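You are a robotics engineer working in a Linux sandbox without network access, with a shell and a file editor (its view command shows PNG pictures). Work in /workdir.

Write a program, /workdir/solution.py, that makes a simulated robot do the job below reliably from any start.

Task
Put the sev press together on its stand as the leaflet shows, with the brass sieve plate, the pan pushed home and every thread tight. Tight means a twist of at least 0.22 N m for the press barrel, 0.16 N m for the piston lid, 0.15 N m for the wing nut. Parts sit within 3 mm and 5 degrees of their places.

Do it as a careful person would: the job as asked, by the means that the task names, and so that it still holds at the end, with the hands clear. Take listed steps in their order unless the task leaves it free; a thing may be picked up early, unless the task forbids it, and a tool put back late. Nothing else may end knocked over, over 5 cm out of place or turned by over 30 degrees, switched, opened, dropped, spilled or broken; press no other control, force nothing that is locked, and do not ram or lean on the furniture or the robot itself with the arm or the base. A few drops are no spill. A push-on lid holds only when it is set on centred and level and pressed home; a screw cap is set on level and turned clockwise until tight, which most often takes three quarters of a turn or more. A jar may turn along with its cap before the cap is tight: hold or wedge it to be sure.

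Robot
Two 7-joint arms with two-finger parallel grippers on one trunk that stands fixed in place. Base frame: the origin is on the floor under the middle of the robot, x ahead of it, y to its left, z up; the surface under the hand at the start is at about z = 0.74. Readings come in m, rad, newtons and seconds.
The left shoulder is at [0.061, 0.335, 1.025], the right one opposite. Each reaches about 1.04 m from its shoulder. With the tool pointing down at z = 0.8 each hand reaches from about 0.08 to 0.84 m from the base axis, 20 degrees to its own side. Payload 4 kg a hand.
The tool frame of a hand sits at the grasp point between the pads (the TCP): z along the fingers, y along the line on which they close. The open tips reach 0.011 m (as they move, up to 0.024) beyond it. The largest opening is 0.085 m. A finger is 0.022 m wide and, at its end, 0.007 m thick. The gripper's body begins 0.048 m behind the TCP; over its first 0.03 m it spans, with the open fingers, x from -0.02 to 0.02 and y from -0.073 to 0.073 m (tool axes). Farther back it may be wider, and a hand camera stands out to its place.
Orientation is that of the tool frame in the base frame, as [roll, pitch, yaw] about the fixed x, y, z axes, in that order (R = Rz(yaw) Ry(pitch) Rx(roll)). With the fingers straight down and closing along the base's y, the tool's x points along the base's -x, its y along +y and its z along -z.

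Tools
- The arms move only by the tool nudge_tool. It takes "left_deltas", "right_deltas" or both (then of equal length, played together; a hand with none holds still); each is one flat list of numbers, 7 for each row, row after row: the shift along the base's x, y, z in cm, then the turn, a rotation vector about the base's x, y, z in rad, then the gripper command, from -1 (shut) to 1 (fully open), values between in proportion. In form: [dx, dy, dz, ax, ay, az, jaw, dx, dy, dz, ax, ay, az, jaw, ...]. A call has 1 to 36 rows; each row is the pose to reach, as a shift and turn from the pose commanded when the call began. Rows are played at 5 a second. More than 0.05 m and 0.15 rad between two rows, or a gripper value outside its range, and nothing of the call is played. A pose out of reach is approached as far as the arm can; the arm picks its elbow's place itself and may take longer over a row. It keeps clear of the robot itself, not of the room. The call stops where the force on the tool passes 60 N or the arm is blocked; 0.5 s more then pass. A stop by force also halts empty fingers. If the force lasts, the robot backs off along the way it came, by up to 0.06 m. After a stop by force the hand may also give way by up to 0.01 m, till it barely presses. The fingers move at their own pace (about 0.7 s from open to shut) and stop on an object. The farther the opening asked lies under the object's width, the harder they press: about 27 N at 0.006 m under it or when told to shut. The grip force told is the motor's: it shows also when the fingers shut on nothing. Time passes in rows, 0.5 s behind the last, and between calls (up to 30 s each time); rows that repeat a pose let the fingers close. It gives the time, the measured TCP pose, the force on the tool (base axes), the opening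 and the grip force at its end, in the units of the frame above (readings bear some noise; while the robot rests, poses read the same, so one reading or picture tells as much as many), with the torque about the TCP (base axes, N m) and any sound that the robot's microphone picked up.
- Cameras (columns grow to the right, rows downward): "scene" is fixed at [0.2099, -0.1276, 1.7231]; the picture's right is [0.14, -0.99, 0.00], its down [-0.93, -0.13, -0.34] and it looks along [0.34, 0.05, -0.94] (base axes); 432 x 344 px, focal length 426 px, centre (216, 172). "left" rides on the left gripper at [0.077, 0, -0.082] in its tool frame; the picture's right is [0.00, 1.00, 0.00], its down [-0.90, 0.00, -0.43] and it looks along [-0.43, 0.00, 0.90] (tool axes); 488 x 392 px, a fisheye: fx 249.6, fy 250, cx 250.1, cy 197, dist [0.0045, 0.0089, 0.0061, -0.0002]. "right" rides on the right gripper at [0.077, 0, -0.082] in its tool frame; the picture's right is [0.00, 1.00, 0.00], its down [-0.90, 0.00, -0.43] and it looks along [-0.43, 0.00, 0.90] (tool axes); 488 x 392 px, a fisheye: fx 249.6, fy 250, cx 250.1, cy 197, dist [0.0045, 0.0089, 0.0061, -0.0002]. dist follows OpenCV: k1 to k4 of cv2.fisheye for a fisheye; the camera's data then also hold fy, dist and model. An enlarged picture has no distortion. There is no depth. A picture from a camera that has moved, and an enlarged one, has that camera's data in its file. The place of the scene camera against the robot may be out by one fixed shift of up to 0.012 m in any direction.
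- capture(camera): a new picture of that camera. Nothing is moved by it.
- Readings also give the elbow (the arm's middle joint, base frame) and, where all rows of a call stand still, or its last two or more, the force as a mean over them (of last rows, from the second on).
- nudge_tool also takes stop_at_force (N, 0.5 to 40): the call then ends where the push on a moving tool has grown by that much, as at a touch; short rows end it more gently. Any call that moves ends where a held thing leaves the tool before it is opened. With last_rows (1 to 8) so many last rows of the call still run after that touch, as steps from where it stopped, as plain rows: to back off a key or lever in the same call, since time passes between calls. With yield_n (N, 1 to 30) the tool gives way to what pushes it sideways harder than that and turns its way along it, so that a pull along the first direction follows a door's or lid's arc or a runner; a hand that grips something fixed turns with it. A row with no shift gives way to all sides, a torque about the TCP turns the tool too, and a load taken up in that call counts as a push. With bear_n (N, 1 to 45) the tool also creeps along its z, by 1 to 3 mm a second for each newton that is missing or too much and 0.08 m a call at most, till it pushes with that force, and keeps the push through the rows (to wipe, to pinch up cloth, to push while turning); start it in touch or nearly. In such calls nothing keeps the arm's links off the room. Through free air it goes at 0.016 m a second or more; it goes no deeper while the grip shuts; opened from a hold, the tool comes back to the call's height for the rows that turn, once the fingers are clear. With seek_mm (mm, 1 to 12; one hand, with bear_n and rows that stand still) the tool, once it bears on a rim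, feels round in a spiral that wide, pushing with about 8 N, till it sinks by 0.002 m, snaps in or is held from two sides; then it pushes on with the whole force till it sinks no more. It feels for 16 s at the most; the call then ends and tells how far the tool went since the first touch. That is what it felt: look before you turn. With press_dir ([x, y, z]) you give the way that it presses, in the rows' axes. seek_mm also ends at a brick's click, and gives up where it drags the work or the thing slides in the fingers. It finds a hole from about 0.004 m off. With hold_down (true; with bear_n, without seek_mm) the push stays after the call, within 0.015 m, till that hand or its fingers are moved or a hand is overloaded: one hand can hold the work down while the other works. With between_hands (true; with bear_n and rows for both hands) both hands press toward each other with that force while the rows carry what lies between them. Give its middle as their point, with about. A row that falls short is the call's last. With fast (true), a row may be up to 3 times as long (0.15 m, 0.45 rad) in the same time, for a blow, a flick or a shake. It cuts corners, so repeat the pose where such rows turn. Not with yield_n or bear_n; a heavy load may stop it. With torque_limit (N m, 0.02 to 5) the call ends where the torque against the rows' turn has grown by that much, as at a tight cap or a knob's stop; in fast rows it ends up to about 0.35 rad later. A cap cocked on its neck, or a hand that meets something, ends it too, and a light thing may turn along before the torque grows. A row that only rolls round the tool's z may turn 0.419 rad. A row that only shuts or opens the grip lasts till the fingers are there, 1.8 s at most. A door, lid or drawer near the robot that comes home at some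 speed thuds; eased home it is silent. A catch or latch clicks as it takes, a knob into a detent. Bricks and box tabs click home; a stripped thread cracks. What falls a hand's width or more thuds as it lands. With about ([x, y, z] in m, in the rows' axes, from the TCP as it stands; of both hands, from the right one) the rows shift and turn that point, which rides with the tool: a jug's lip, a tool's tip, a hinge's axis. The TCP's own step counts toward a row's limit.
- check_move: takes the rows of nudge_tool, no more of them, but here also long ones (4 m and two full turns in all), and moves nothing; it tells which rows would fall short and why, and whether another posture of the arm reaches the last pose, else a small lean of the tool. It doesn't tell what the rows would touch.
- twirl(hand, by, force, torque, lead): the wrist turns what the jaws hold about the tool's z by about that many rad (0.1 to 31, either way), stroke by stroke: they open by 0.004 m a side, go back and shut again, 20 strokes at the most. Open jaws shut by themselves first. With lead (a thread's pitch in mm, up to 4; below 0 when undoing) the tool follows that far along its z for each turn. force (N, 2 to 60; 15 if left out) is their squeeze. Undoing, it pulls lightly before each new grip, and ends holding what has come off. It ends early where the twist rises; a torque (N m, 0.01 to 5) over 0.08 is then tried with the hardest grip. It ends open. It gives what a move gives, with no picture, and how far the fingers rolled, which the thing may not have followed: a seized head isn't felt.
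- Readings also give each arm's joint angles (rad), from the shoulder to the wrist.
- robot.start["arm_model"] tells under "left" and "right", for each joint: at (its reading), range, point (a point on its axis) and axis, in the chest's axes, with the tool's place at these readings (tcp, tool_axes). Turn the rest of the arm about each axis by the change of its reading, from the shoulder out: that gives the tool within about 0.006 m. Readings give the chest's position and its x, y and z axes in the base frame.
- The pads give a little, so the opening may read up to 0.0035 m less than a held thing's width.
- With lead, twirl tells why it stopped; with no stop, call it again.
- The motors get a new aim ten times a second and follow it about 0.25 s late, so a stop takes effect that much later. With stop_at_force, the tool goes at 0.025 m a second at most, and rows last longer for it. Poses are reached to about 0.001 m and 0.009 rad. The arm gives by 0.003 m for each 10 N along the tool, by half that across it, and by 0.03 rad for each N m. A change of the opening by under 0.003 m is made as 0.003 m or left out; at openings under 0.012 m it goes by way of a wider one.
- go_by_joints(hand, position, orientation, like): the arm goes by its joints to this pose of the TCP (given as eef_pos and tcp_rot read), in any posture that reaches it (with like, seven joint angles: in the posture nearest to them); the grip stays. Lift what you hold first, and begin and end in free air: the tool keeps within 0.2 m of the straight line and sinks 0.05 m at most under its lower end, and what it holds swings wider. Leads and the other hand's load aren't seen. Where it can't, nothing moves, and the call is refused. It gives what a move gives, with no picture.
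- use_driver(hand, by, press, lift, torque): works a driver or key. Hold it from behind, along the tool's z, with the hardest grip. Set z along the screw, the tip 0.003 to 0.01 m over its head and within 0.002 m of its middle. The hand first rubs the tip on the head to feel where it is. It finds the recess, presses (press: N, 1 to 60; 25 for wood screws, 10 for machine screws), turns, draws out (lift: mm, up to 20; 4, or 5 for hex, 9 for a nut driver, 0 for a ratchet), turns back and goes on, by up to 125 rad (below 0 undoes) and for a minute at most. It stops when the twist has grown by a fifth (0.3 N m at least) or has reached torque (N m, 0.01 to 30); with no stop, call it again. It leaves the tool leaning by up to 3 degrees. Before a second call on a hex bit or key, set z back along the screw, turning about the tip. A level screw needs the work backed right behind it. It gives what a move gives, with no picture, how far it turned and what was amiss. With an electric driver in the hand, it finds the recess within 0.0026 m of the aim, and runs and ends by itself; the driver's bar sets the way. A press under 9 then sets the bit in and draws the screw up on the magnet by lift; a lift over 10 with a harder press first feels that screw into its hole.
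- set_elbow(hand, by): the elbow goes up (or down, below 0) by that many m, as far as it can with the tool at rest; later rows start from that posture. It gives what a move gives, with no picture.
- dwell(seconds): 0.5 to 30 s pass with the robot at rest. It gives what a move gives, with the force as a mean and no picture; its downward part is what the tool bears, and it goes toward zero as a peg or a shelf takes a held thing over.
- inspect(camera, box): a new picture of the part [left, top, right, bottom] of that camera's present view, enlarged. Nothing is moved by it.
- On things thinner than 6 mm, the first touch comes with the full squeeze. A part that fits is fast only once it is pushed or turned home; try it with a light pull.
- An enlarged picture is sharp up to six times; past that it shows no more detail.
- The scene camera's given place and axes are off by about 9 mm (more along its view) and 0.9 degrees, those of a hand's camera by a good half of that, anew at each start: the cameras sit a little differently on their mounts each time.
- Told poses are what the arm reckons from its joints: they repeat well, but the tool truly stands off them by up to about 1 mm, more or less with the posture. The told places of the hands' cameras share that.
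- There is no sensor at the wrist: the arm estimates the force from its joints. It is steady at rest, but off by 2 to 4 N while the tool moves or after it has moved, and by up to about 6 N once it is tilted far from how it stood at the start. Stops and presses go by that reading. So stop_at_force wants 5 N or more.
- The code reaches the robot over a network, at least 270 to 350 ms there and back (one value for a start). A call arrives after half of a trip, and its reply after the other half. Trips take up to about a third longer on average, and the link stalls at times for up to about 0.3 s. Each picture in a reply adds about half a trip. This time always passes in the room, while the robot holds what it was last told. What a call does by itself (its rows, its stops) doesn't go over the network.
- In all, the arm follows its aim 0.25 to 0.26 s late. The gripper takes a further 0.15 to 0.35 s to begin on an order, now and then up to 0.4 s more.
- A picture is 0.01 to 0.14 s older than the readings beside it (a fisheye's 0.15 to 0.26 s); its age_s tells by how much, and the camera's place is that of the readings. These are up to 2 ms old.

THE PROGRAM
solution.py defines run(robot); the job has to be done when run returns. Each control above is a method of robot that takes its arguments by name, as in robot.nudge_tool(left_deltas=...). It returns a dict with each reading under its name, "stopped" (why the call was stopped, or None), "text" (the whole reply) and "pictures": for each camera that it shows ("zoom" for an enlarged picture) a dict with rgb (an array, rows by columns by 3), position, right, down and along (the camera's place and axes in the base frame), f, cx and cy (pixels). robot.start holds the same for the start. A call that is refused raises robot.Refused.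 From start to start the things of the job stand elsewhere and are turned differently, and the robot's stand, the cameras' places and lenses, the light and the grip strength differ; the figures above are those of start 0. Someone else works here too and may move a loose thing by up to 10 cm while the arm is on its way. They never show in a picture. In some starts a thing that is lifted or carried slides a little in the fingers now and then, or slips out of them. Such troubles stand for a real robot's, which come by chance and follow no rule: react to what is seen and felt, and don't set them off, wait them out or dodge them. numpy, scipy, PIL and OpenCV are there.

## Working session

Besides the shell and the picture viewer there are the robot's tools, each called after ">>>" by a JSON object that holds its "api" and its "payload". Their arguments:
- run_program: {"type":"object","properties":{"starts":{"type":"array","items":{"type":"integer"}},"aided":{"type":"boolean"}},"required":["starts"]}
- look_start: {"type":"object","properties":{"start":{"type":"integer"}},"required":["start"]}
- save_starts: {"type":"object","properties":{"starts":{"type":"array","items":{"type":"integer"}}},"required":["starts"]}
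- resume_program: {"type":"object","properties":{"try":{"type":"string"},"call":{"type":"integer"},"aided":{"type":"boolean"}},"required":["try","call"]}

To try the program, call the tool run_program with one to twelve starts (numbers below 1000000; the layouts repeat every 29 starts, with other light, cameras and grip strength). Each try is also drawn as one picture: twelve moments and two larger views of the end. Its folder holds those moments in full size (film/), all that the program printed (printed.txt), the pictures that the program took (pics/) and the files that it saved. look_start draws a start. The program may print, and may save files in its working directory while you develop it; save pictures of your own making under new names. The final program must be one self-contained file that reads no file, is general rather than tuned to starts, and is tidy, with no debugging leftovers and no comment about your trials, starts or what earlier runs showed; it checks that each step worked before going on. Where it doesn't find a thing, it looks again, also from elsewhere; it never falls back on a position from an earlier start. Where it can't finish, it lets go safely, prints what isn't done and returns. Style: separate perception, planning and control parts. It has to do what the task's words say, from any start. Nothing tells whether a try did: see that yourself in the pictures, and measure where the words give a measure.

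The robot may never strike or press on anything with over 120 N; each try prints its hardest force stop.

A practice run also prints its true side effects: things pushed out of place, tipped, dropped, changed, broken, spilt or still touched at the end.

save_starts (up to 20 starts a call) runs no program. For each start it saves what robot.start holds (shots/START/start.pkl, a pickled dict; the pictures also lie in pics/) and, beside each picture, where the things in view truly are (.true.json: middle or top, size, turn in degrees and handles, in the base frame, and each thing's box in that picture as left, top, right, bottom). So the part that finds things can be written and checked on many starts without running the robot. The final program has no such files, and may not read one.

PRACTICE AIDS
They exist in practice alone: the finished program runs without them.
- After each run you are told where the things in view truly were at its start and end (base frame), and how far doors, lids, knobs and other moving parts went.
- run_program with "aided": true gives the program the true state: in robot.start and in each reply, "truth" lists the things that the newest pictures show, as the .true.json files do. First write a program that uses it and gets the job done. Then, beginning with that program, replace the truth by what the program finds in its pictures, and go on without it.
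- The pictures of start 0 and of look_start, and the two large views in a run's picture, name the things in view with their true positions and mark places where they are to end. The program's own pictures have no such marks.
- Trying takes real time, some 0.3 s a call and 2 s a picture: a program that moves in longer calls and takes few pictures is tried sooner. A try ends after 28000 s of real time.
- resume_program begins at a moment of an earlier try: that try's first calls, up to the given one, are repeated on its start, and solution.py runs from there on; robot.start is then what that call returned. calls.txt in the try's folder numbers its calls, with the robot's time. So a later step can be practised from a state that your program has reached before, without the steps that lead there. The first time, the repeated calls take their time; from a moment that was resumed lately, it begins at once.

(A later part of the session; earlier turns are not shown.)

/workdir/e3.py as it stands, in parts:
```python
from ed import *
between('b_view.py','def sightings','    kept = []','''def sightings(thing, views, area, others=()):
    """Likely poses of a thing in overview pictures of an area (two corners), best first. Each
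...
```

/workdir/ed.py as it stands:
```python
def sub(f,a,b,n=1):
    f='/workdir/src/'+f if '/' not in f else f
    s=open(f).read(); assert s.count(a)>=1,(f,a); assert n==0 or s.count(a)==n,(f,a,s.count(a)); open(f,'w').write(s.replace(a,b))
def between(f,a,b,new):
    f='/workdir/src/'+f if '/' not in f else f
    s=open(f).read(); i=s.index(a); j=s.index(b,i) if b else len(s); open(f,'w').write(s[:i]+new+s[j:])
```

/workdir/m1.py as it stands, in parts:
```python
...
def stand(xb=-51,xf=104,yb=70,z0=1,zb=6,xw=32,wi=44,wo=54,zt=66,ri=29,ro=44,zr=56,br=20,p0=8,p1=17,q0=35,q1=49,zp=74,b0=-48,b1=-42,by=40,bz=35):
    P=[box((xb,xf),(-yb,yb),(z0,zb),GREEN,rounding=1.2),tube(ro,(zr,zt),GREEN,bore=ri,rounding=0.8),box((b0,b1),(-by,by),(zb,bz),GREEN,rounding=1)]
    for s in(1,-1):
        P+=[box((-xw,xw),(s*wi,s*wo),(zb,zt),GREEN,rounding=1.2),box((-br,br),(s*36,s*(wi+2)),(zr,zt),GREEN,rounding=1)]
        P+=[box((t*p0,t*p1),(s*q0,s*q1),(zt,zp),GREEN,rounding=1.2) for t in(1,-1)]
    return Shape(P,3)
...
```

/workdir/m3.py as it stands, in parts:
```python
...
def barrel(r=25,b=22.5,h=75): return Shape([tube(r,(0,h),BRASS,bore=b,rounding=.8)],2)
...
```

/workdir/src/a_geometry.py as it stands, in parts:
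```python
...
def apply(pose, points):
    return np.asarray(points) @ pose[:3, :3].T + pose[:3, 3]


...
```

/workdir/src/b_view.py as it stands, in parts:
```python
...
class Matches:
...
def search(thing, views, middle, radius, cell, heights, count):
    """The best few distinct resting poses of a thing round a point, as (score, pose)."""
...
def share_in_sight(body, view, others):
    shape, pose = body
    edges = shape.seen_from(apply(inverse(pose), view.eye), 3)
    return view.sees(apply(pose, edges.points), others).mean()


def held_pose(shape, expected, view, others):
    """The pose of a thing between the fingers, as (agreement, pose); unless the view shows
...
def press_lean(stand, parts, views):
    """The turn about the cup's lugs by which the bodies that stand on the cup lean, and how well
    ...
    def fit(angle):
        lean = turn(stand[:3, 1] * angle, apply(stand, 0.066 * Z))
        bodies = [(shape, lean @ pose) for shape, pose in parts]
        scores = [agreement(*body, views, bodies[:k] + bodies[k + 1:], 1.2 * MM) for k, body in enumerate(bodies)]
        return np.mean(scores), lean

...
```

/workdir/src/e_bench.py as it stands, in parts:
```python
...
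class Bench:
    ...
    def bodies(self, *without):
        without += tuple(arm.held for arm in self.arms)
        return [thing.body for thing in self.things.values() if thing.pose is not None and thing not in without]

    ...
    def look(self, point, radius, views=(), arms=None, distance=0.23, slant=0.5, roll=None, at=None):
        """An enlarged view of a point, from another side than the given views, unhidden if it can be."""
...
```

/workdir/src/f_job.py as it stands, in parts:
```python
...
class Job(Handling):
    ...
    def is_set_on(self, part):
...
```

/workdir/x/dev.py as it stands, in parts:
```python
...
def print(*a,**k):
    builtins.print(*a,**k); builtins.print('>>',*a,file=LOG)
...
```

```bash
cd /workdir && cat src/f_job.py
```

```text
# ======================================================================================
# The job
# ======================================================================================

class Handling(Bench):
    """Taking things, carrying them and setting them down."""

    def pick(self, thing, move):
        """Takes a thing; gives False, with the hand still empty, if things round it have moved."""
        arm, grasp = move.arm, move.grasp
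        self.go(arm, move.source @ grasp.tool @ shift(z=-APPROACH), move.opening)
        for stray in self.strays(arm.picture(), thing):
            before = stray.centre
            self.locate(stray)
            if np.linalg.norm(stray.centre - before) > 0.004:
                return False
        self.go(arm, move.source @ grasp.tool @ shift(z=-APPROACH))
        view, others = arm.picture(thing.centre, thing.shape.radius + 0.01), self.bodies(thing)
        source = refine(thing.shape, move.source, [view], (2.5, 1.5, 1.2), others, STILL)
        dbg('hover', thing.name, agreement(thing.shape, source, [view], others) / thing.match, source, move.source, views=[view], items=[(thing.shape, source)] + others)
        if agreement(thing.shape, source, [view], others) < 0.6 * thing.match:
            return False
        tool = source @ grasp.tool
        self.misses.append(tool)
        if grasp.grounded:
            tool = self.touch_floor(arm, tool, grasp.width)
        elif arm.feel(tool):
            raise Trouble(f"the hand met something on its way to the {thing.name}")
        if grasp.rough:
            arm.set_jaw(0)
        if not (arm.gripping if grasp.rough else arm.grip(grasp.width)):
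            raise Trouble(f"the fingers did not get hold of the {thing.name}")
        self.misses.pop()
        dbg('grip', arm.opening, grasp.width, arm.reading('contact_force'))
        off = apply(inverse(tool), arm.pose[:3, 3])
        arm.held, arm.grasp, arm.in_hand = thing, grasp, shift(-off[0], 0, -off[2]) @ inverse(tool) @ source
        self.overviews = []
        arm.slide(shift(z=0.03) @ arm.pose, 0.006)
        return True

    @staticmethod
    def touch_floor(arm, tool, width):
        """Levels the fingers and lowers them so that their tips will brush the floor as they shut."""
        tool = turn(swing(tool[:3, 1], tool[:3, 1] * [1, 1, 0]), apply(tool, tip_reach(width) * Z)) @ tool
        swing_out = tip_reach(width) - tip_reach(arm.opening)
        arm.slide(tool @ shift(z=-0.03))
        if arm.feel(tool @ shift(z=-0.001)) or arm.feel(tool @ shift(z=swing_out + 0.007), 5.0, 0.0007):
            arm.send([arm.pose @ shift(z=0.0006 - swing_out)])
        dbg('floor', apply(inverse(tool), arm.pose[:3, 3]))
        if apply(inverse(tool), arm.pose[:3, 3])[2] < -0.002:
            raise Trouble("the fingertips landed on something")
        return tool

    def check_hold(self, arm, point=None, radius=0.0):
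        """Looks how the thing sits in the fingers; gives the view, which takes in a ball round a
        point if one is given."""
        thing = arm.held
        if not arm.gripping:
            raise Trouble(f"the {thing.name} has slipped out")
        if point is None:
            point, radius = apply(arm.pose @ arm.in_hand, thing.shape.centre), thing.shape.radius + 0.015
        view = arm.picture(point, radius)
        score, pose = held_pose(thing.shape, view.tool @ arm.in_hand, view, self.bodies())
        dbg('in hand', thing.name, score / thing.match, pose, view.tool @ arm.in_hand, views=[view], items=[(thing.shape, pose)] + self.bodies())
        arm.in_hand = inverse(view.tool) @ pose
        return view

    def release(self, arm):
        thing, arm.held = arm.held, None
        thing.pose = arm.pose @ arm.in_hand
        arm.set_jaw(arm.opening + (0.008 if thing.name == "pan" else 0.016))
        self.back_off(arm, min(APPROACH, thing.shape.radius))

    @staticmethod
    def back_off(arm, distance=APPROACH):
        arm.send(straight(arm.pose, arm.pose @ shift(z=-distance), 0.008))

    def set_down(self, arm, way):
        thing = arm.held
        above = way[0] @ inverse(arm.in_hand)
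        lowest = min(shape.lowest(pose) for shape, pose in carried(arm.load[1:], above))
        self.go(arm, shift(z=max(TABLE + 0.02 - lowest, 0)) @ above)
        if not arm.grasp.rough:
            self.check_hold(arm)
        goal = shift(z=-0.0005) @ way[-1] @ inverse(arm.in_hand)
        for force in (5.0, 7.0):
            if arm.gripping and arm.pose[2, 3] > goal[2, 3] + 0.003:
                arm.feel(goal, force, 0.001)
        dbg('set down', (arm.pose @ arm.in_hand)[:3, 3] - way[-1][:3, 3], arm.reply['stopped'])
        self.release(arm)
        thing.pose = rested(thing, thing.pose)

    def make_room(self, thing, seat_blocked):
        """Puts aside the thing that cannot be taken, or else a loose part that is in the way."""
        focus = apply(self.stand.pose, 0.12 * X * (thing.name == "pan")) if seat_blocked else thing.centre
        loose = [part for part in self.things.values() if part.name in PINCHES and not part.fitted
                 and np.linalg.norm((part.centre - focus)[:2]) < 0.15 and not (seat_blocked and part is thing)]
        for part in sorted(loose, key=lambda part: np.linalg.norm(part.centre - focus)):
            self.locate(part)
            move = Planner(part, self.room(part)).move(part.pose, ASIDE)
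            if move:
                print(f"Putting the {part.name} aside.")
                if self.pick(part, move):
                    self.set_down(move.arm, move.way)
                    self.locate(part)
                return
        raise Trouble(f"the {thing.name} cannot be taken to its place")

    def fetch(self, thing, ways):
        """Ends with the located thing in a hand, held so that it can go along one of its ways."""
        for _ in range(7):
            planner = Planner(thing, self.room(thing), ways())
            move, stops = planner.next_move()
            dbg('plan', thing.name, stops, move)
            if move is None:
                self.make_room(thing, not planner.seat_in_reach())
            elif self.pick(thing, move):
                if not stops:
                    return move
                self.set_down(move.arm, move.way)
            self.locate(thing)
        raise Trouble(f"the {thing.name} could not be taken")

    def landing(self, part, pose):
        """Where a part that is lost at a pose most likely comes down: on its seat, or on the table."""
        seat = SEATS.get(part.name)
        if seat and (self.things[seat.base].fitted or seat.base == "stand"):
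            place = apply(self.things[seat.base].pose, seat.stop * MM * Z)
            if np.linalg.norm(pose[:2, 3] - place[:2]) < 0.02:
                return pose_of(laid_flat(part, pose)[:3, :3], place)
        return shift(z=TABLE + 0.005 - part.shape.lowest(pose)) @ pose

    def put_back(self, arm):
        """Sets what the hand still holds on a free spot."""
        arm.send(straight(arm.pose, shift(z=0.03) @ arm.pose, 0.005), stop_at_force=15)
        if arm.gripping:
            arm.held.pose = rested(arm.held, arm.pose @ arm.in_hand)
            way = Planner(arm.held, self.room(arm.held)).delivery(arm, arm.grasp, ASIDE)[1]
            if way is None:
                raise Trouble(f"there is no free spot for the {arm.held.name}")
            self.set_down(arm, way)

    def let_go(self):
        """After trouble: sets down what the hand holds, if need be right below, and takes the hand away."""
        arm = self.active
        if arm.held and arm.gripping:
            try:
                self.put_back(arm)
            except Trouble as trouble:
                print(f"Trouble: {trouble}.")
            if not arm.held:
                return
        if arm.held and arm.gripping:
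            arm.feel(shift(z=TABLE - arm.pose[2, 3]) @ arm.pose, 6.0)
        if arm.held:
            arm.held.pose, arm.held = self.landing(arm.held, arm.pose @ arm.in_hand), None
        if arm.gripping:
            arm.set_jaw(arm.opening + 0.012)
        self.back_off(arm)

    def stroke(self, strokes, opening, without=(), prices=0.0):
        """Brings the hand that suits best to the start of one of the strokes; gives both."""
        best = self.room(*without).best_stroke(strokes, opening, prices)
        if best is None:
            raise Trouble("no hand can get there")
        arm, stroke = best
        self.go(arm, stroke[0], opening)
        return arm, stroke


THREAD_PITCH = 0.002
TIGHTENING = (0.45, 0.28)
NUT_TIGHTENING = 0.55
ORDER = ("pan", "cup", "sieve plate", "barrel", "lid", "crank", "wing nut")


class Job(Handling):
    """The leaflet's steps. Each part is brought to its seat, made fast there and checked."""

    drawn = False

    def draw_stand_near(self):
        """Slides the stand a little toward the robot if its top is at the edge of the arms' reach;
        farther only if it is beyond."""
        stand = self.stand
        self.review()
        for _ in range(4):
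            step = stand_shift(stand, self.arms, self.bodies(stand, *self.fitted()), -0.001 if self.drawn else 0.012)
            if not step.any():
                return
            strokes, prices = drags(stand.pose, step)
            arm, (_, start, end) = self.stroke(strokes, 0.036, [stand, *self.fitted()], prices)
            if arm.feel(start) or not arm.grip(0.0177):
                raise Trouble("the fingers did not get hold of the stand")
            self.drawn = True
            arm.feel(shift(z=0.002) @ end, 35.0, 0.002)
            self.move_press(shift(*(arm.pose[:3, 3] - start[:3, 3]) * [1, 1, 0]))
            dbg('drag', step, arm.pose[:3, 3] - start[:3, 3], arm.reading('contact_force'), arm.reply['stopped'])
            arm.set_jaw(0.036)
            self.back_off(arm)
            self.review()

    def move_press(self, motion):
        """Notes that the stand has moved, with all that is fitted on it."""
        for thing in (self.stand, *self.fitted()):
            thing.pose = motion @ thing.pose

    def seat_of(self, part, fast):
        """The pose of a part that is set on its seat, or made fast there."""
        if part.name == "pan":
            return self.stand.pose @ PAN_HOME @ shift(0 if fast else 0.01)
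        seat = SEATS[part.name]
        return self.things[seat.base].pose @ shift(z=MM * (seat.final if fast else seat.stop))

    def misfit(self, part):
        """How the part lies to its final place: the offset, in that place's axes, and the tilt."""
        pose = inverse(self.seat_of(part, True)) @ part.pose
        return pose[:3, 3], angle_between(pose[:3, 2], Z)

    def is_set_on(self, part):
        if part.pose is None:
            return False
        (x, y, z), tilt = self.misfit(part)
        if part.name == "pan":
            return -0.004 < x < 0.03 and abs(y) < 0.004 and abs(z) < 0.005 and tilt < 0.08
        seat = SEATS[part.name]
        return np.hypot(x, y) < 0.004 and -0.004 < z < MM * (seat.stop - seat.final + 3) and tilt < 0.16

    def is_home(self, part):
        offset, tilt = self.misfit(part)
        dbg('misfit', part.name, offset, np.degrees(tilt))
        across, along = (0.0028, 0.004) if part.name == "pan" else (0.0035, 0.0025)
        return np.hypot(*offset[:2]) < across and abs(offset[2]) < along and tilt < 0.07

    def is_seen_home(self, part):
        expected = part.pose
        for _ in range(3):
            if self.confirm(part) and self.is_home(part):
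                return True
            part.pose = expected
        return False

    def slide_pan_in(self, pan):
        move = self.fetch(pan, lambda: pan_ways(pan.shape, self.stand.pose, self.bodies(pan, self.stand)))
        arm = move.arm
        self.go(arm, move.way[0] @ inverse(arm.in_hand))
        for aside in (0, 0.001, -0.001):
            view = self.check_hold(arm, apply(move.way[0], -0.03 * X), 0.1)
            offset = self.base_shift(self.stand, view, arm) + aside * self.stand.pose[:3, 1] + abs(aside) * Z
            passed = []
            for tool in shift(*offset) @ move.way @ inverse(arm.in_hand):
                if arm.feel(tool, 12.0):
                    break
                passed.append(tool)
            else:
                arm.feel(shift(z=-0.004) @ arm.pose, 5.0, 0.0007)
                return self.release(arm)
            dbg('seek', 'pan caught', len(passed), apply(inverse(tool), arm.pose[:3, 3]), arm.reading('contact_force') @ self.stand.pose[:3, :3])
            for tool in passed[::-1]:
                arm.feel(tool, 20.0, 0.004)
        raise Trouble("the pan catches on the stand")

    def push_pan_home(self, pan):
        arm, (above, start, home) = self.stroke(pushes(self.seat_of(pan, True)), 0.0, [pan])
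        inward = unit(home[:3, 3] - start[:3, 3])
        if arm.feel(start):
            raise Trouble("the fingers met something in front of the pan")
        touched = arm.feel(shift(*0.006 * inward) @ home, 8.0, 0.001)
        short = (home[:3, 3] - arm.pose[:3, 3]) @ inward
        dbg('push', touched, short)
        arm.slide(shift(*-0.008 * inward) @ arm.pose)
        arm.slide(above)
        pan.pose = self.seat_of(pan, True)
        if not touched or short > 0.003:
            raise Trouble("the pan did not come to its stop")

    def base_shift(self, base, view, arm):
        """How far a view from the hand shows the part below it off from where it was last seen."""
        others = self.bodies(base) + carried(arm.load[1:], view.tool)
        shape = Shape(spindle_prisms(), 1.0) if base.name == "lid" else base.shape
        pose = refine(shape, base.pose, [view], (2.5, 1.5, 1, 1), others, STILL)
        score = agreement(shape, pose, [view], others)
        dbg('base', base.name, score / base.match, share_in_sight((shape, pose), view, others), pose, base.pose, views=[view], items=[(shape, pose)] + others)
        if 0 < score < 0.25 * base.match and share_in_sight((shape, pose), view, others) > 0.3:
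            raise Trouble(f"the {base.name} is not where it was")
        return pose[:3, 3] - base.pose[:3, 3]

    def seat_ways(self, part):
        ways = ways_down(SEATS[part.name], self.things[SEATS[part.name].base].pose)
        if part.name == "crank" and Planner(part, self.room(part), along_lugs(ways, self.stand.pose)).seat_in_reach():
            return along_lugs(ways, self.stand.pose)
        return ways

    def beside(self, arm, above):
        """A clear place near the one above a seat, where the press does not stand behind the held part."""
        inward = heading(arm.kinematics.shoulder - above[:3, 3])
        tools = [shift(*(0.07 * level(inward + angle) + rise * Z)) @ above @ inverse(arm.in_hand)
                 for rise in (0.015, 0.05) for angle in (0, 0.8, -0.8)]
        return max(tools, key=lambda tool: (arm.kinematics.slack(tool) > 0,
                                            clearance(carried(arm.load, tool), self.obstacles(arm), 0.012)))

    def lower_onto_seat(self, part):
        base = self.things[SEATS[part.name].base]
        move = self.fetch(part, lambda: self.seat_ways(part))
        arm, (above, seated) = move.arm, move.way
        for spin in (0, 0, 0.04, -0.04):
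            self.go(arm, self.beside(arm, above))
            self.check_hold(arm)
            goal = above @ turn(Z * spin)
            if not part.folds:
                held = arm.pose @ arm.in_hand
                goal[:3, :3] = (turn(swing(held[:3, 2], goal[:3, 2])) @ held)[:3, :3]
            tool = goal @ inverse(arm.in_hand)
            if arm.kinematics.slack(tool) < -0.004:
                raise Trouble(f"the {part.name} has turned in the fingers")
            self.go(arm, tool)
            view = arm.picture(above[:3, 3], min(0.065, 2 * part.shape.radius))
            tool = shift(*self.base_shift(base, view, arm)) @ tool
            arm.slide(tool)
            if self.descend(arm, seated):
                return self.release(arm)
            arm.slide(tool, 0.005)
        raise Trouble(f"the {part.name} does not go onto its seat")

    @staticmethod
    def descend(arm, seated):
        """Lowers the held part until it touches; tells whether it has come down to its seat, and
        near where that was seen."""
        def height():
            return (arm.pose @ arm.in_hand)[2, 3] - seated[2, 3]

        start = arm.pose
        touched = arm.feel(shift(z=-height() - 0.014) @ start, 6.0, 0.001)
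        dbg('descend', height(), arm.reading('contact_force'), arm.reply['stopped'])
        if not touched:
            raise Trouble(f"the {arm.held.name} met nothing where its seat should be")
        if height() > 0.0022 and arm.gripping:
            arm.seek()
            dbg('seek', height(), (arm.pose - start)[:2, 3])
        if not arm.gripping:
            raise Trouble(f"the {arm.held.name} has slipped out")
        return height() <= 0.0022 and np.linalg.norm((arm.pose - start)[:2, 3]) < 0.003

    def press_plate(self, plate):
        """Presses the plate down with the fingertips, which also tells whether it lies flat."""
        plate.pose = self.seat_of(plate, True)
        top = plate.shape.high[2]
        arm, (_, down) = self.stroke(plunges(plate.pose, top, 0.0, 0.035, (0, 0.15, -0.15)), 0.0, [plate])
        arm.feel(down @ shift(z=0.006), 7.0, 0.001)
        depth = apply(inverse(down), arm.pose[:3, 3])[2]
        dbg('plate depth', depth)
        self.back_off(arm, 0.035)
        if depth > 0.004:
            plate.pose = None
        if not -0.0025 < depth < 0.004:
            raise Trouble("the sieve plate does not lie flat in the cup")

    def screw(self, part, height, width):
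        """Screws the barrel or the lid down, gripping it at a height. The hand creeps up as it
        works, so it is set back on that height for each turn. Past the thread's end the fingers
        slip at their hardest grip, and less torque is asked with each turn."""
        arm, (_, down) = self.stroke(plunges(part.pose, height, width, 0.03), width + 0.018)
        travel = max(self.misfit(part)[0][2], 0.0)
        turns, tight = 0.0, False
        while not tight and turns < travel / THREAD_PITCH + 5:
            roll = turn(Z * heading((inverse(down) @ arm.pose)[:, 0]))
            tool = down @ shift(z=min(travel, THREAD_PITCH * turns)) @ roll
            dbg('creep', apply(inverse(tool), arm.pose[:3, 3]), arm.opening)
            if arm.opening < width + 0.004:
                arm.set_jaw(width + 0.012)
            if arm.feel(tool) and arm.pose[2, 3] > tool[2, 3] + 0.004:
                raise Trouble(f"the hand met something on its way to the {part.name}")
            torque = float(np.interp(turns - travel / THREAD_PITCH, (0.5, 3.0), TIGHTENING))
            turned, tight = arm.twirl(2 * np.pi, torque, THREAD_PITCH / MM)
            dbg('twirl', turned, torque, tight, arm.reply['stopped'], arm.reply.get('strokes'))
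            turns += max(turned / (2 * np.pi), 0.3)
        self.back_off(arm)
        part.pose = self.seat_of(part, True)
        if not tight:
            raise Trouble(f"the {part.name} does not get tight")

    def find_square(self, lid):
        top, views = apply(lid.pose, 0.063 * Z), []
        for _ in range(3):
            views.append(self.look(top, 0.02, views, distance=0.16, at=lid))
        lid.pose = lid.pose @ turn(Z * square_turn(lid.pose, views))
        dbg('square', lid.pose, views=views, items=[lid.body])

    def wind_nut(self, nut):
        """Screws the nut down by half turns. The pads take its hub, with the wings between them."""
        width, wide = 0.0152, 0.05
        upright = shift(*self.things["lid"].pose[:2, 3], nut.pose[2, 3]) @ turn(Z * heading(nut.pose[:, 0]))
        arm, (_, tool) = self.stroke(plunges(upright, 0.005, width, 0.015)[::6], wide)
        if arm.feel(tool):
            raise Trouble("the hand met something on its way to the wing nut")
        idle, roll, tight = arm.resting_twist(), arm.kinematics.roll, False
        for _ in range(18):
            if roll(tool) > 1.0:
                tool = arm.spin(tool, -np.pi)[0]
            if not arm.grip(width):
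                raise Trouble("the fingers did not get hold of the wing nut")
            tool, stopped = arm.spin(tool, 1.6 - roll(tool), 0.07, 0.001, torque_limit=0.35)
            dbg('wind', stopped, arm.twist, arm.opening)
            if stopped:
                tool, tight = arm.tighten(tool, NUT_TIGHTENING, idle)
            arm.set_jaw(wide)
            if tight:
                break
        self.back_off(arm, 0.025)
        wings_lag = 0.4
        nut.pose = shift(*self.seat_of(nut, True)[:3, 3]) @ turn(Z * (heading(tool[:, 0]) + wings_lag))
        if not tight:
            raise Trouble("the wing nut does not get tight")

    def make_fast(self, part):
        if part.name == "pan":
            self.push_pan_home(part)
        elif part.name == "sieve plate":
            self.press_plate(part)
        elif part.name == "barrel":
            self.screw(part, 0.04, 0.05)
        elif part.name == "lid":
            self.screw(part, 0.0145, 0.0594)
        elif part.name == "wing nut":
            self.wind_nut(part)
        if part.name in ("pan", "barrel", "lid", "wing nut") and not self.is_seen_home(part):
            raise Trouble(f"the {part.name} is not to be seen in its place")
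        if part.name == "cup" and not self.is_home(part):
            raise Trouble("the cup is not home")

    def install(self, part):
        if part.name in ("pan", "cup"):
            self.attempt(self.draw_stand_near, tries=2)
        by_touch = part.name == "sieve plate"
        if not (by_touch and self.is_set_on(part)):
            try:
                self.locate(part)
            finally:
                if part.pose is None:
                    part.pose = self.seat_of(part, False)
        if not self.is_set_on(part):
            if part.name == "crank":
                self.find_square(self.things["lid"])
            if part.name == "pan":
                self.slide_pan_in(part)
            else:
                self.lower_onto_seat(part)
            dbg.save(self, part.name + ' on')
            if not by_touch and not (self.confirm(part) and self.is_set_on(part)):
                raise Trouble(f"the {part.name} does not sit on its seat")
        self.make_fast(part)
        part.pose = shift(*(self.seat_of(part, True) - part.pose)[:3, 3] / 2) @ part.pose
        part.fitted = True

    def set_upright(self, part, lean):
        """Takes the leaning press by its top (the barrel's rim, the stud or the nut on it) and
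        brings it upright."""
        lid, crank, nut = (self.things[name] for name in ("lid", "crank", "wing nut"))
        height, width, bearer = (0.074, 0.01, nut if self.is_set_on(nut) else lid) if part is lid else (0.069, 0.05, self.stand)
        top = apply(part.pose, height * Z)
        aside = shift(*(apply(lean, top) - top))
        place = shift(*top) @ turn(Z * heading(bearer.pose[:, 0]))
        strokes = [[aside @ above, aside @ down, down] for above, down in plunges(place, 0.0, width, 0.025)[::6]]
        arm, (_, leaning, upright) = self.stroke(strokes, width + 0.03, [part, *(part is lid) * (crank, nut)])
        if arm.feel(leaning):
            raise Trouble("the hand met something on its way to the top of the press")
        arm.set_jaw(width - 0.01)
        arm.feel(upright, 15.0, 0.001)
        arm.set_jaw(width + 0.03)
        self.back_off(arm, 0.025)

    def review(self):
        """Finds the stand again, and sees to it that the press stands upright in it."""
        before = self.stand.pose
        try:
            self.locate(self.stand)
            motion = self.stand.pose @ inverse(before)
        finally:
            self.stand.pose = before
        self.move_press(motion)
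        barrel, lid = self.things["barrel"], self.things["lid"]
        if not barrel.fitted:
            return
        parts = [barrel, lid] if lid.fitted or self.is_set_on(lid) else [barrel]
        for _ in range(3):
            views = []
            for _ in range(2):
                views.append(self.look(apply(barrel.pose, 0.057 * Z), 0.075, views, distance=0.27, slant=0.7, at=parts[-1]))
            score, lean = press_lean(self.stand.pose, [part.body for part in parts], views)
            dbg('lean', score, np.degrees(angle_between(lean[:3, 2], Z)), views=views, items=[(parts[-1].shape, lean @ parts[-1].pose)])
            if angle_between(lean[:3, 2], Z) < 0.025:
                return
            print("Setting the press upright.")
            self.set_upright(parts[-1], lean)
        raise Trouble("the press leans")

    def check_all(self):
        """Looks at the finished press; a part that is no longer home counts as not fitted."""
        self.review()
        for name in ("pan", "crank", "wing nut"):
            part = self.things[name]
            part.fitted = self.is_seen_home(part)

    def attempt(self, step, *arguments, tries):
        """Does a step, letting go and starting it again after trouble; tells whether it got done."""
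        for count in range(tries):
            try:
                if count and step == self.install and self.things["cup"].fitted:
                    self.review()
                step(*arguments)
                return True
            except Exception as trouble:
                print(f"Trouble: {trouble}.")
                dbg.fault(trouble)
                dbg.save(self, 'trouble')
            try:
                self.let_go()
            except Exception as trouble:
                print(f"Trouble while letting go: {trouble}.")
                dbg.fault(trouble)
        return False

    def fitted(self):
        return [self.things[name] for name in ORDER if self.things[name].fitted]

    def missing(self):
        return [self.things[name] for name in ORDER if not self.things[name].fitted]

    def assemble(self):
        """Tells whether all parts got fitted and passed the last check."""
        for _ in range(2):
            for part in self.missing():
                if not self.attempt(self.install, part, tries=14):
                    return False
                dbg.save(self, part.name)
            if self.attempt(self.check_all, tries=3) and not self.missing():
                return True
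        return False

    def work(self):
        done = False
        if self.stand.pose is not None or self.attempt(self.take_stock, tries=2):
            dbg.save(self, 'stock')
            done = self.assemble()
        self.attempt(lambda: self.go(self.active, self.active.rest), tries=1)
        names = [part.name for part in self.missing()] or ["the last check"]
        print("The press is assembled." if done else f"Not done: {', '.join(names)}.")


def run(robot):
    Job(robot).work()
```

```bash
cd /workdir && sed -n 790,802p solution.py; grep -n "1.0137" -B14 -A12 src/a_geometry.py; cat > lint.py <<'EOF'
import ast,sys,re,collections
src=open('/workdir/solution.py').read()
t=ast.parse(src)
# unused locals
for f in ast.walk(t):
    if isinstance(f,ast.FunctionDef):
        st=collections.Counter(); ld=collections.Counter()
        for n in ast.walk(f):
            if isinstance(n,ast.Name):
                (st if isinstance(n.ctx,ast.Store) else ld)[n.id]+=1
        for a in f.args.args: st[a.arg]+=1
        u=[k for k in st if k not in ld and k not in('_','self')]
        if u: print(f.lineno,f.name,u)
words=collections.Counter(re.findall(r'[A-Za-z_]\w*',src))
for n in ast.walk(t):
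    if isinstance(n,(ast.FunctionDef,ast.ClassDef)) and words[n.name]<2: print('unused def',n.name)
    if isinstance(n,(ast.Import,ast.ImportFrom)):
        for a in n.names:
            if words[(a.asname or a.name).split('.')[0]]<2: print('unused import',a.name)
    if isinstance(n,ast.Attribute) and isinstance(n.ctx,ast.Store) and words[n.attr]<2: print('unused attr',n.attr)
for n in t.body:
    if isinstance(n,ast.Assign):
        for x in ast.walk(n):
            if isinstance(x,ast.Name) and isinstance(x.ctx,ast.Store) and words[x.id]<2: print('unused const',x.id)
import builtins
defined=set(dir(builtins))
for n in ast.walk(t):
    if isinstance(n,ast.Name) and isinstance(n.ctx,ast.Store): defined.add(n.id)
    if isinstance(n,(ast.FunctionDef,ast.ClassDef)): defined.add(n.name)
    if isinstance(n,ast.arg): defined.add(n.arg)
    if isinstance(n,ast.ExceptHandler) and n.name: defined.add(n.name)
    if isinstance(n,(ast.Import,ast.ImportFrom)):
        for a in n.names: defined.add((a.asname or a.name).split('.')[0])
for n in ast.walk(t):
    if isinstance(n,ast.Name) and n.id not in defined: print('undefined',n.id,n.lineno)
EOF
python lint.py; grep -n "dbg" solution.py | head
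```

```text
        middle = np.array([x, y, TABLE + 0.015])
        ring = middle + 0.05 * np.array([level(angle) for angle in range(6)])
        ranked = sorted(views, key=lambda view: -view.sees(ring).sum() ** 2 * view.pixels_per_metre(middle))
        for view in ranked[:2 if thing.lift else 1]:
            pixels = view.project(middle + patch)[None]
            traces = sample(view.share(thing.colour), pixels) * sample(view.ridges(1.0).max(axis=0), pixels)
            if view.sees(ring).sum() >= 3 and view.sees(middle + patch[traces[0] > 0.25], others).sum() >= 3:
                found += [(score, pose) for score, pose in search(thing, [view], middle, 0.032, cell, [thing.lift / 2], 1)
                          if share_in_sight((thing.shape, pose), view, others) > 0.5]
    kept = []
    for score, pose in sorted(found, key=lambda entry: -entry[0]):
        centre = apply(pose, thing.shape.centre)
        if all(np.linalg.norm(centre - apply(other, thing.shape.centre)) > 0.03 for other in kept):
159-                k = np.searchsorted(ends, run)
160-                along = unit(legs[k])
161-                point = outline[k] + legs[k] - (ends[k] - run) * along
162-                rows += [[*point, z, *along, 0, *normals[k], *cap]
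163-                         for z, cap in zip(self.z, (-Z, Z))]
164-            if sign > 0:
165-                rows += [[*point, z, *Z, *normals[k], *normals[k - 1]]
166-                         for k, point in enumerate(outline) for z in heights]
167-        rows = np.array(rows).reshape(-1, 4, 3) @ self.frame[:3, :3].T
168-        rows[:, 0] += self.frame[:3, 3]
169-        return rows
170-
171-    @staticmethod
172-    def _spread(length, step):
173:        count = int(length / step + 1.0137)
174-        return (np.arange(count) + 0.5) * length / count
175-
176-
177-def box(x, y, z, material, **options):
178-    return Prism(rectangle(sorted(x), sorted(y)), z, material, **options)
179-
180-
181-def tube(radius, z, material, bore=0.0, centre=(0, 0), **options):
182-    hole = circle(bore, centre) if bore else None
183-    return Prism(circle(radius, centre), z, material, hole, **options)
184-
185-
2020 check_hold ['score']
2422 review ['score']
```

```bash
cd /workdir && cp -r src bak_052 && python - <<'EOF'
from ed import *
sub('a_geometry.py','count = int(length / step + 1.0137)','count = 1 + int(length / step + 0.01)')
sub('b_view.py','''                found += [(score, pose) for score, pose in search(thing, [view], middle, 0.032, cell, [thing.lift / 2], 1)
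                          if share_in_sight((thing.shape, pose), view, others) > 0.5]''','''                fits = search(thing, [view], middle, 0.032, cell, [thing.lift / 2], 1)
                found += [fit for fit in fits if share_in_sight((thing.shape, fit[1]), view, others) > 0.5]''')
sub('f_job.py','''        score, pose = held_pose(thing.shape, view.tool @ arm.in_hand, view, self.bodies())
        dbg('in hand', thing.name, score / thing.match, pose,''','''        pose = held_pose(thing.shape, view.tool @ arm.in_hand, view, self.bodies())[1]
        dbg('in hand', thing.name, pose,''')
sub('f_job.py','''        height, width, bearer = (0.074, 0.01, nut if self.is_set_on(nut) else lid) if part is lid else (0.069, 0.05, self.stand)
''','''        height, width, bearer = 0.069, 0.05, self.stand
        if part is lid:
            height, width, bearer = 0.074, 0.01, nut if self.is_set_on(nut) else lid
''')
sub('f_job.py','''        for _ in range(3):
            views = []
            for _ in range(2):
                views.append(self.look(apply(barrel.pose, 0.057 * Z), 0.075, views, distance=0.27, slant=0.7, at=parts[-1]))
            score, lean = press_lean(self.stand.pose, [part.body for part in parts], views)
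            dbg('lean', score, ''','''        middle = apply(barrel.pose, 0.057 * Z)
        for _ in range(3):
            views = []
            for _ in range(2):
                views.append(self.look(middle, 0.075, views, distance=0.27, slant=0.7, at=parts[-1]))
            lean = press_lean(self.stand.pose, [part.body for part in parts], views)[1]
            dbg('lean', ''')
sub('f_job.py','tries=14','tries=24')
EOF
grep -n "held_pose\|press_lean" src/*.py; grep -n "def held_pose" -A22 src/b_view.py;  grep -n "def press_lean" -A22 src/b_view.py
```

```text
src/b_view.py:484:def held_pose(shape, expected, view, others):
src/b_view.py:509:def press_lean(stand, parts, views):
src/f_job.py:63:        pose = held_pose(thing.shape, view.tool @ arm.in_hand, view, self.bodies())[1]
src/f_job.py:492:            lean = press_lean(self.stand.pose, [part.body for part in parts], views)[1]
484:def held_pose(shape, expected, view, others):
485-    """The pose of a thing between the fingers, as (agreement, pose); unless the view shows
486-    clearly otherwise, it is taken to lie near the expected one."""
487-    axes = view.tool[:3, :3]
488-    near = refine(shape, expected, [view], (3, 2, 1.5, 1, 1), others, (0.001, 0.0005, 0.001, 0.01, 0.03, 0.02), axes)
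489-    far = refine(shape, expected, [view], (8, 5, 3, 2, 1.5, 1), others, (0.005, 0.001, 0.005, 0.02, 0.2, 0.05), axes)
490-    near, far = ((agreement(shape, pose, [view], others), pose) for pose in (near, far))
491-    return far if far[0] > 1.2 * near[0] else near
492-
493-
494-def square_turn(lid, views):
495-    """The turn about the lid's axis that brings its model's square onto the real one: that in
496-    which brightness changes most evenly across the square's upper and lower edges."""
497-    along, across = np.meshgrid(np.linspace(-3.2, 3.2, 17), np.linspace(2.7, 4.9, 12))
498-    angles = np.radians(np.arange(360))
499-    scores = np.zeros(len(angles))
500-    for view, height in itertools.product(views, (58, 67.4)):
501-        light = np.log(cv2.GaussianBlur(view.rgb[..., 1], (0, 0), 1.0) + 0.2)
502-        strip = np.stack([across, along, np.full_like(along, height)], axis=-1) * MM
503-        for k, angle in enumerate(angles):
504-            steps = np.diff(sample(light, view.project(apply(lid @ turn(Z * angle), strip))), axis=0)
505-            scores[k] += np.sum(np.mean(np.sign(steps) * np.sqrt(np.abs(steps)), axis=1) ** 2)
506-    return angles[np.argmax(scores.reshape(4, -1).sum(axis=0))]
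509:def press_lean(stand, parts, views):
510-    """The turn about the cup's lugs by which the bodies that stand on the cup lean, and how well
511-    the views agree with it; the parts are given upright."""
512-    def fit(angle):
513-        lean = turn(stand[:3, 1] * angle, apply(stand, 0.066 * Z))
514-        bodies = [(shape, lean @ pose) for shape, pose in parts]
515-        scores = [agreement(*body, views, bodies[:k] + bodies[k + 1:], 1.2 * MM) for k, body in enumerate(bodies)]
516-        return np.mean(scores), lean
517-
518-    return max(map(fit, np.radians(np.arange(-14, 14.1, 0.5))), key=lambda entry: entry[0])
519-
520-
521-def hidden_share(eye, point, radius, bodies):
522-    """How much of a level disc round a point the bodies hide from an eye."""
523-    targets = point + radius * np.array([level(angle) for angle in range(6)])
524-    hidden = np.zeros(len(targets), bool)
525-    for shape, pose in bodies:
526-        start, ends = apply(inverse(pose), eye), apply(inverse(pose), targets)
527-        hidden |= shape.entry(start, unit(ends - start)) < np.linalg.norm(ends - start, axis=1) - 0.01
528-    return hidden.mean()
529-
530-
```

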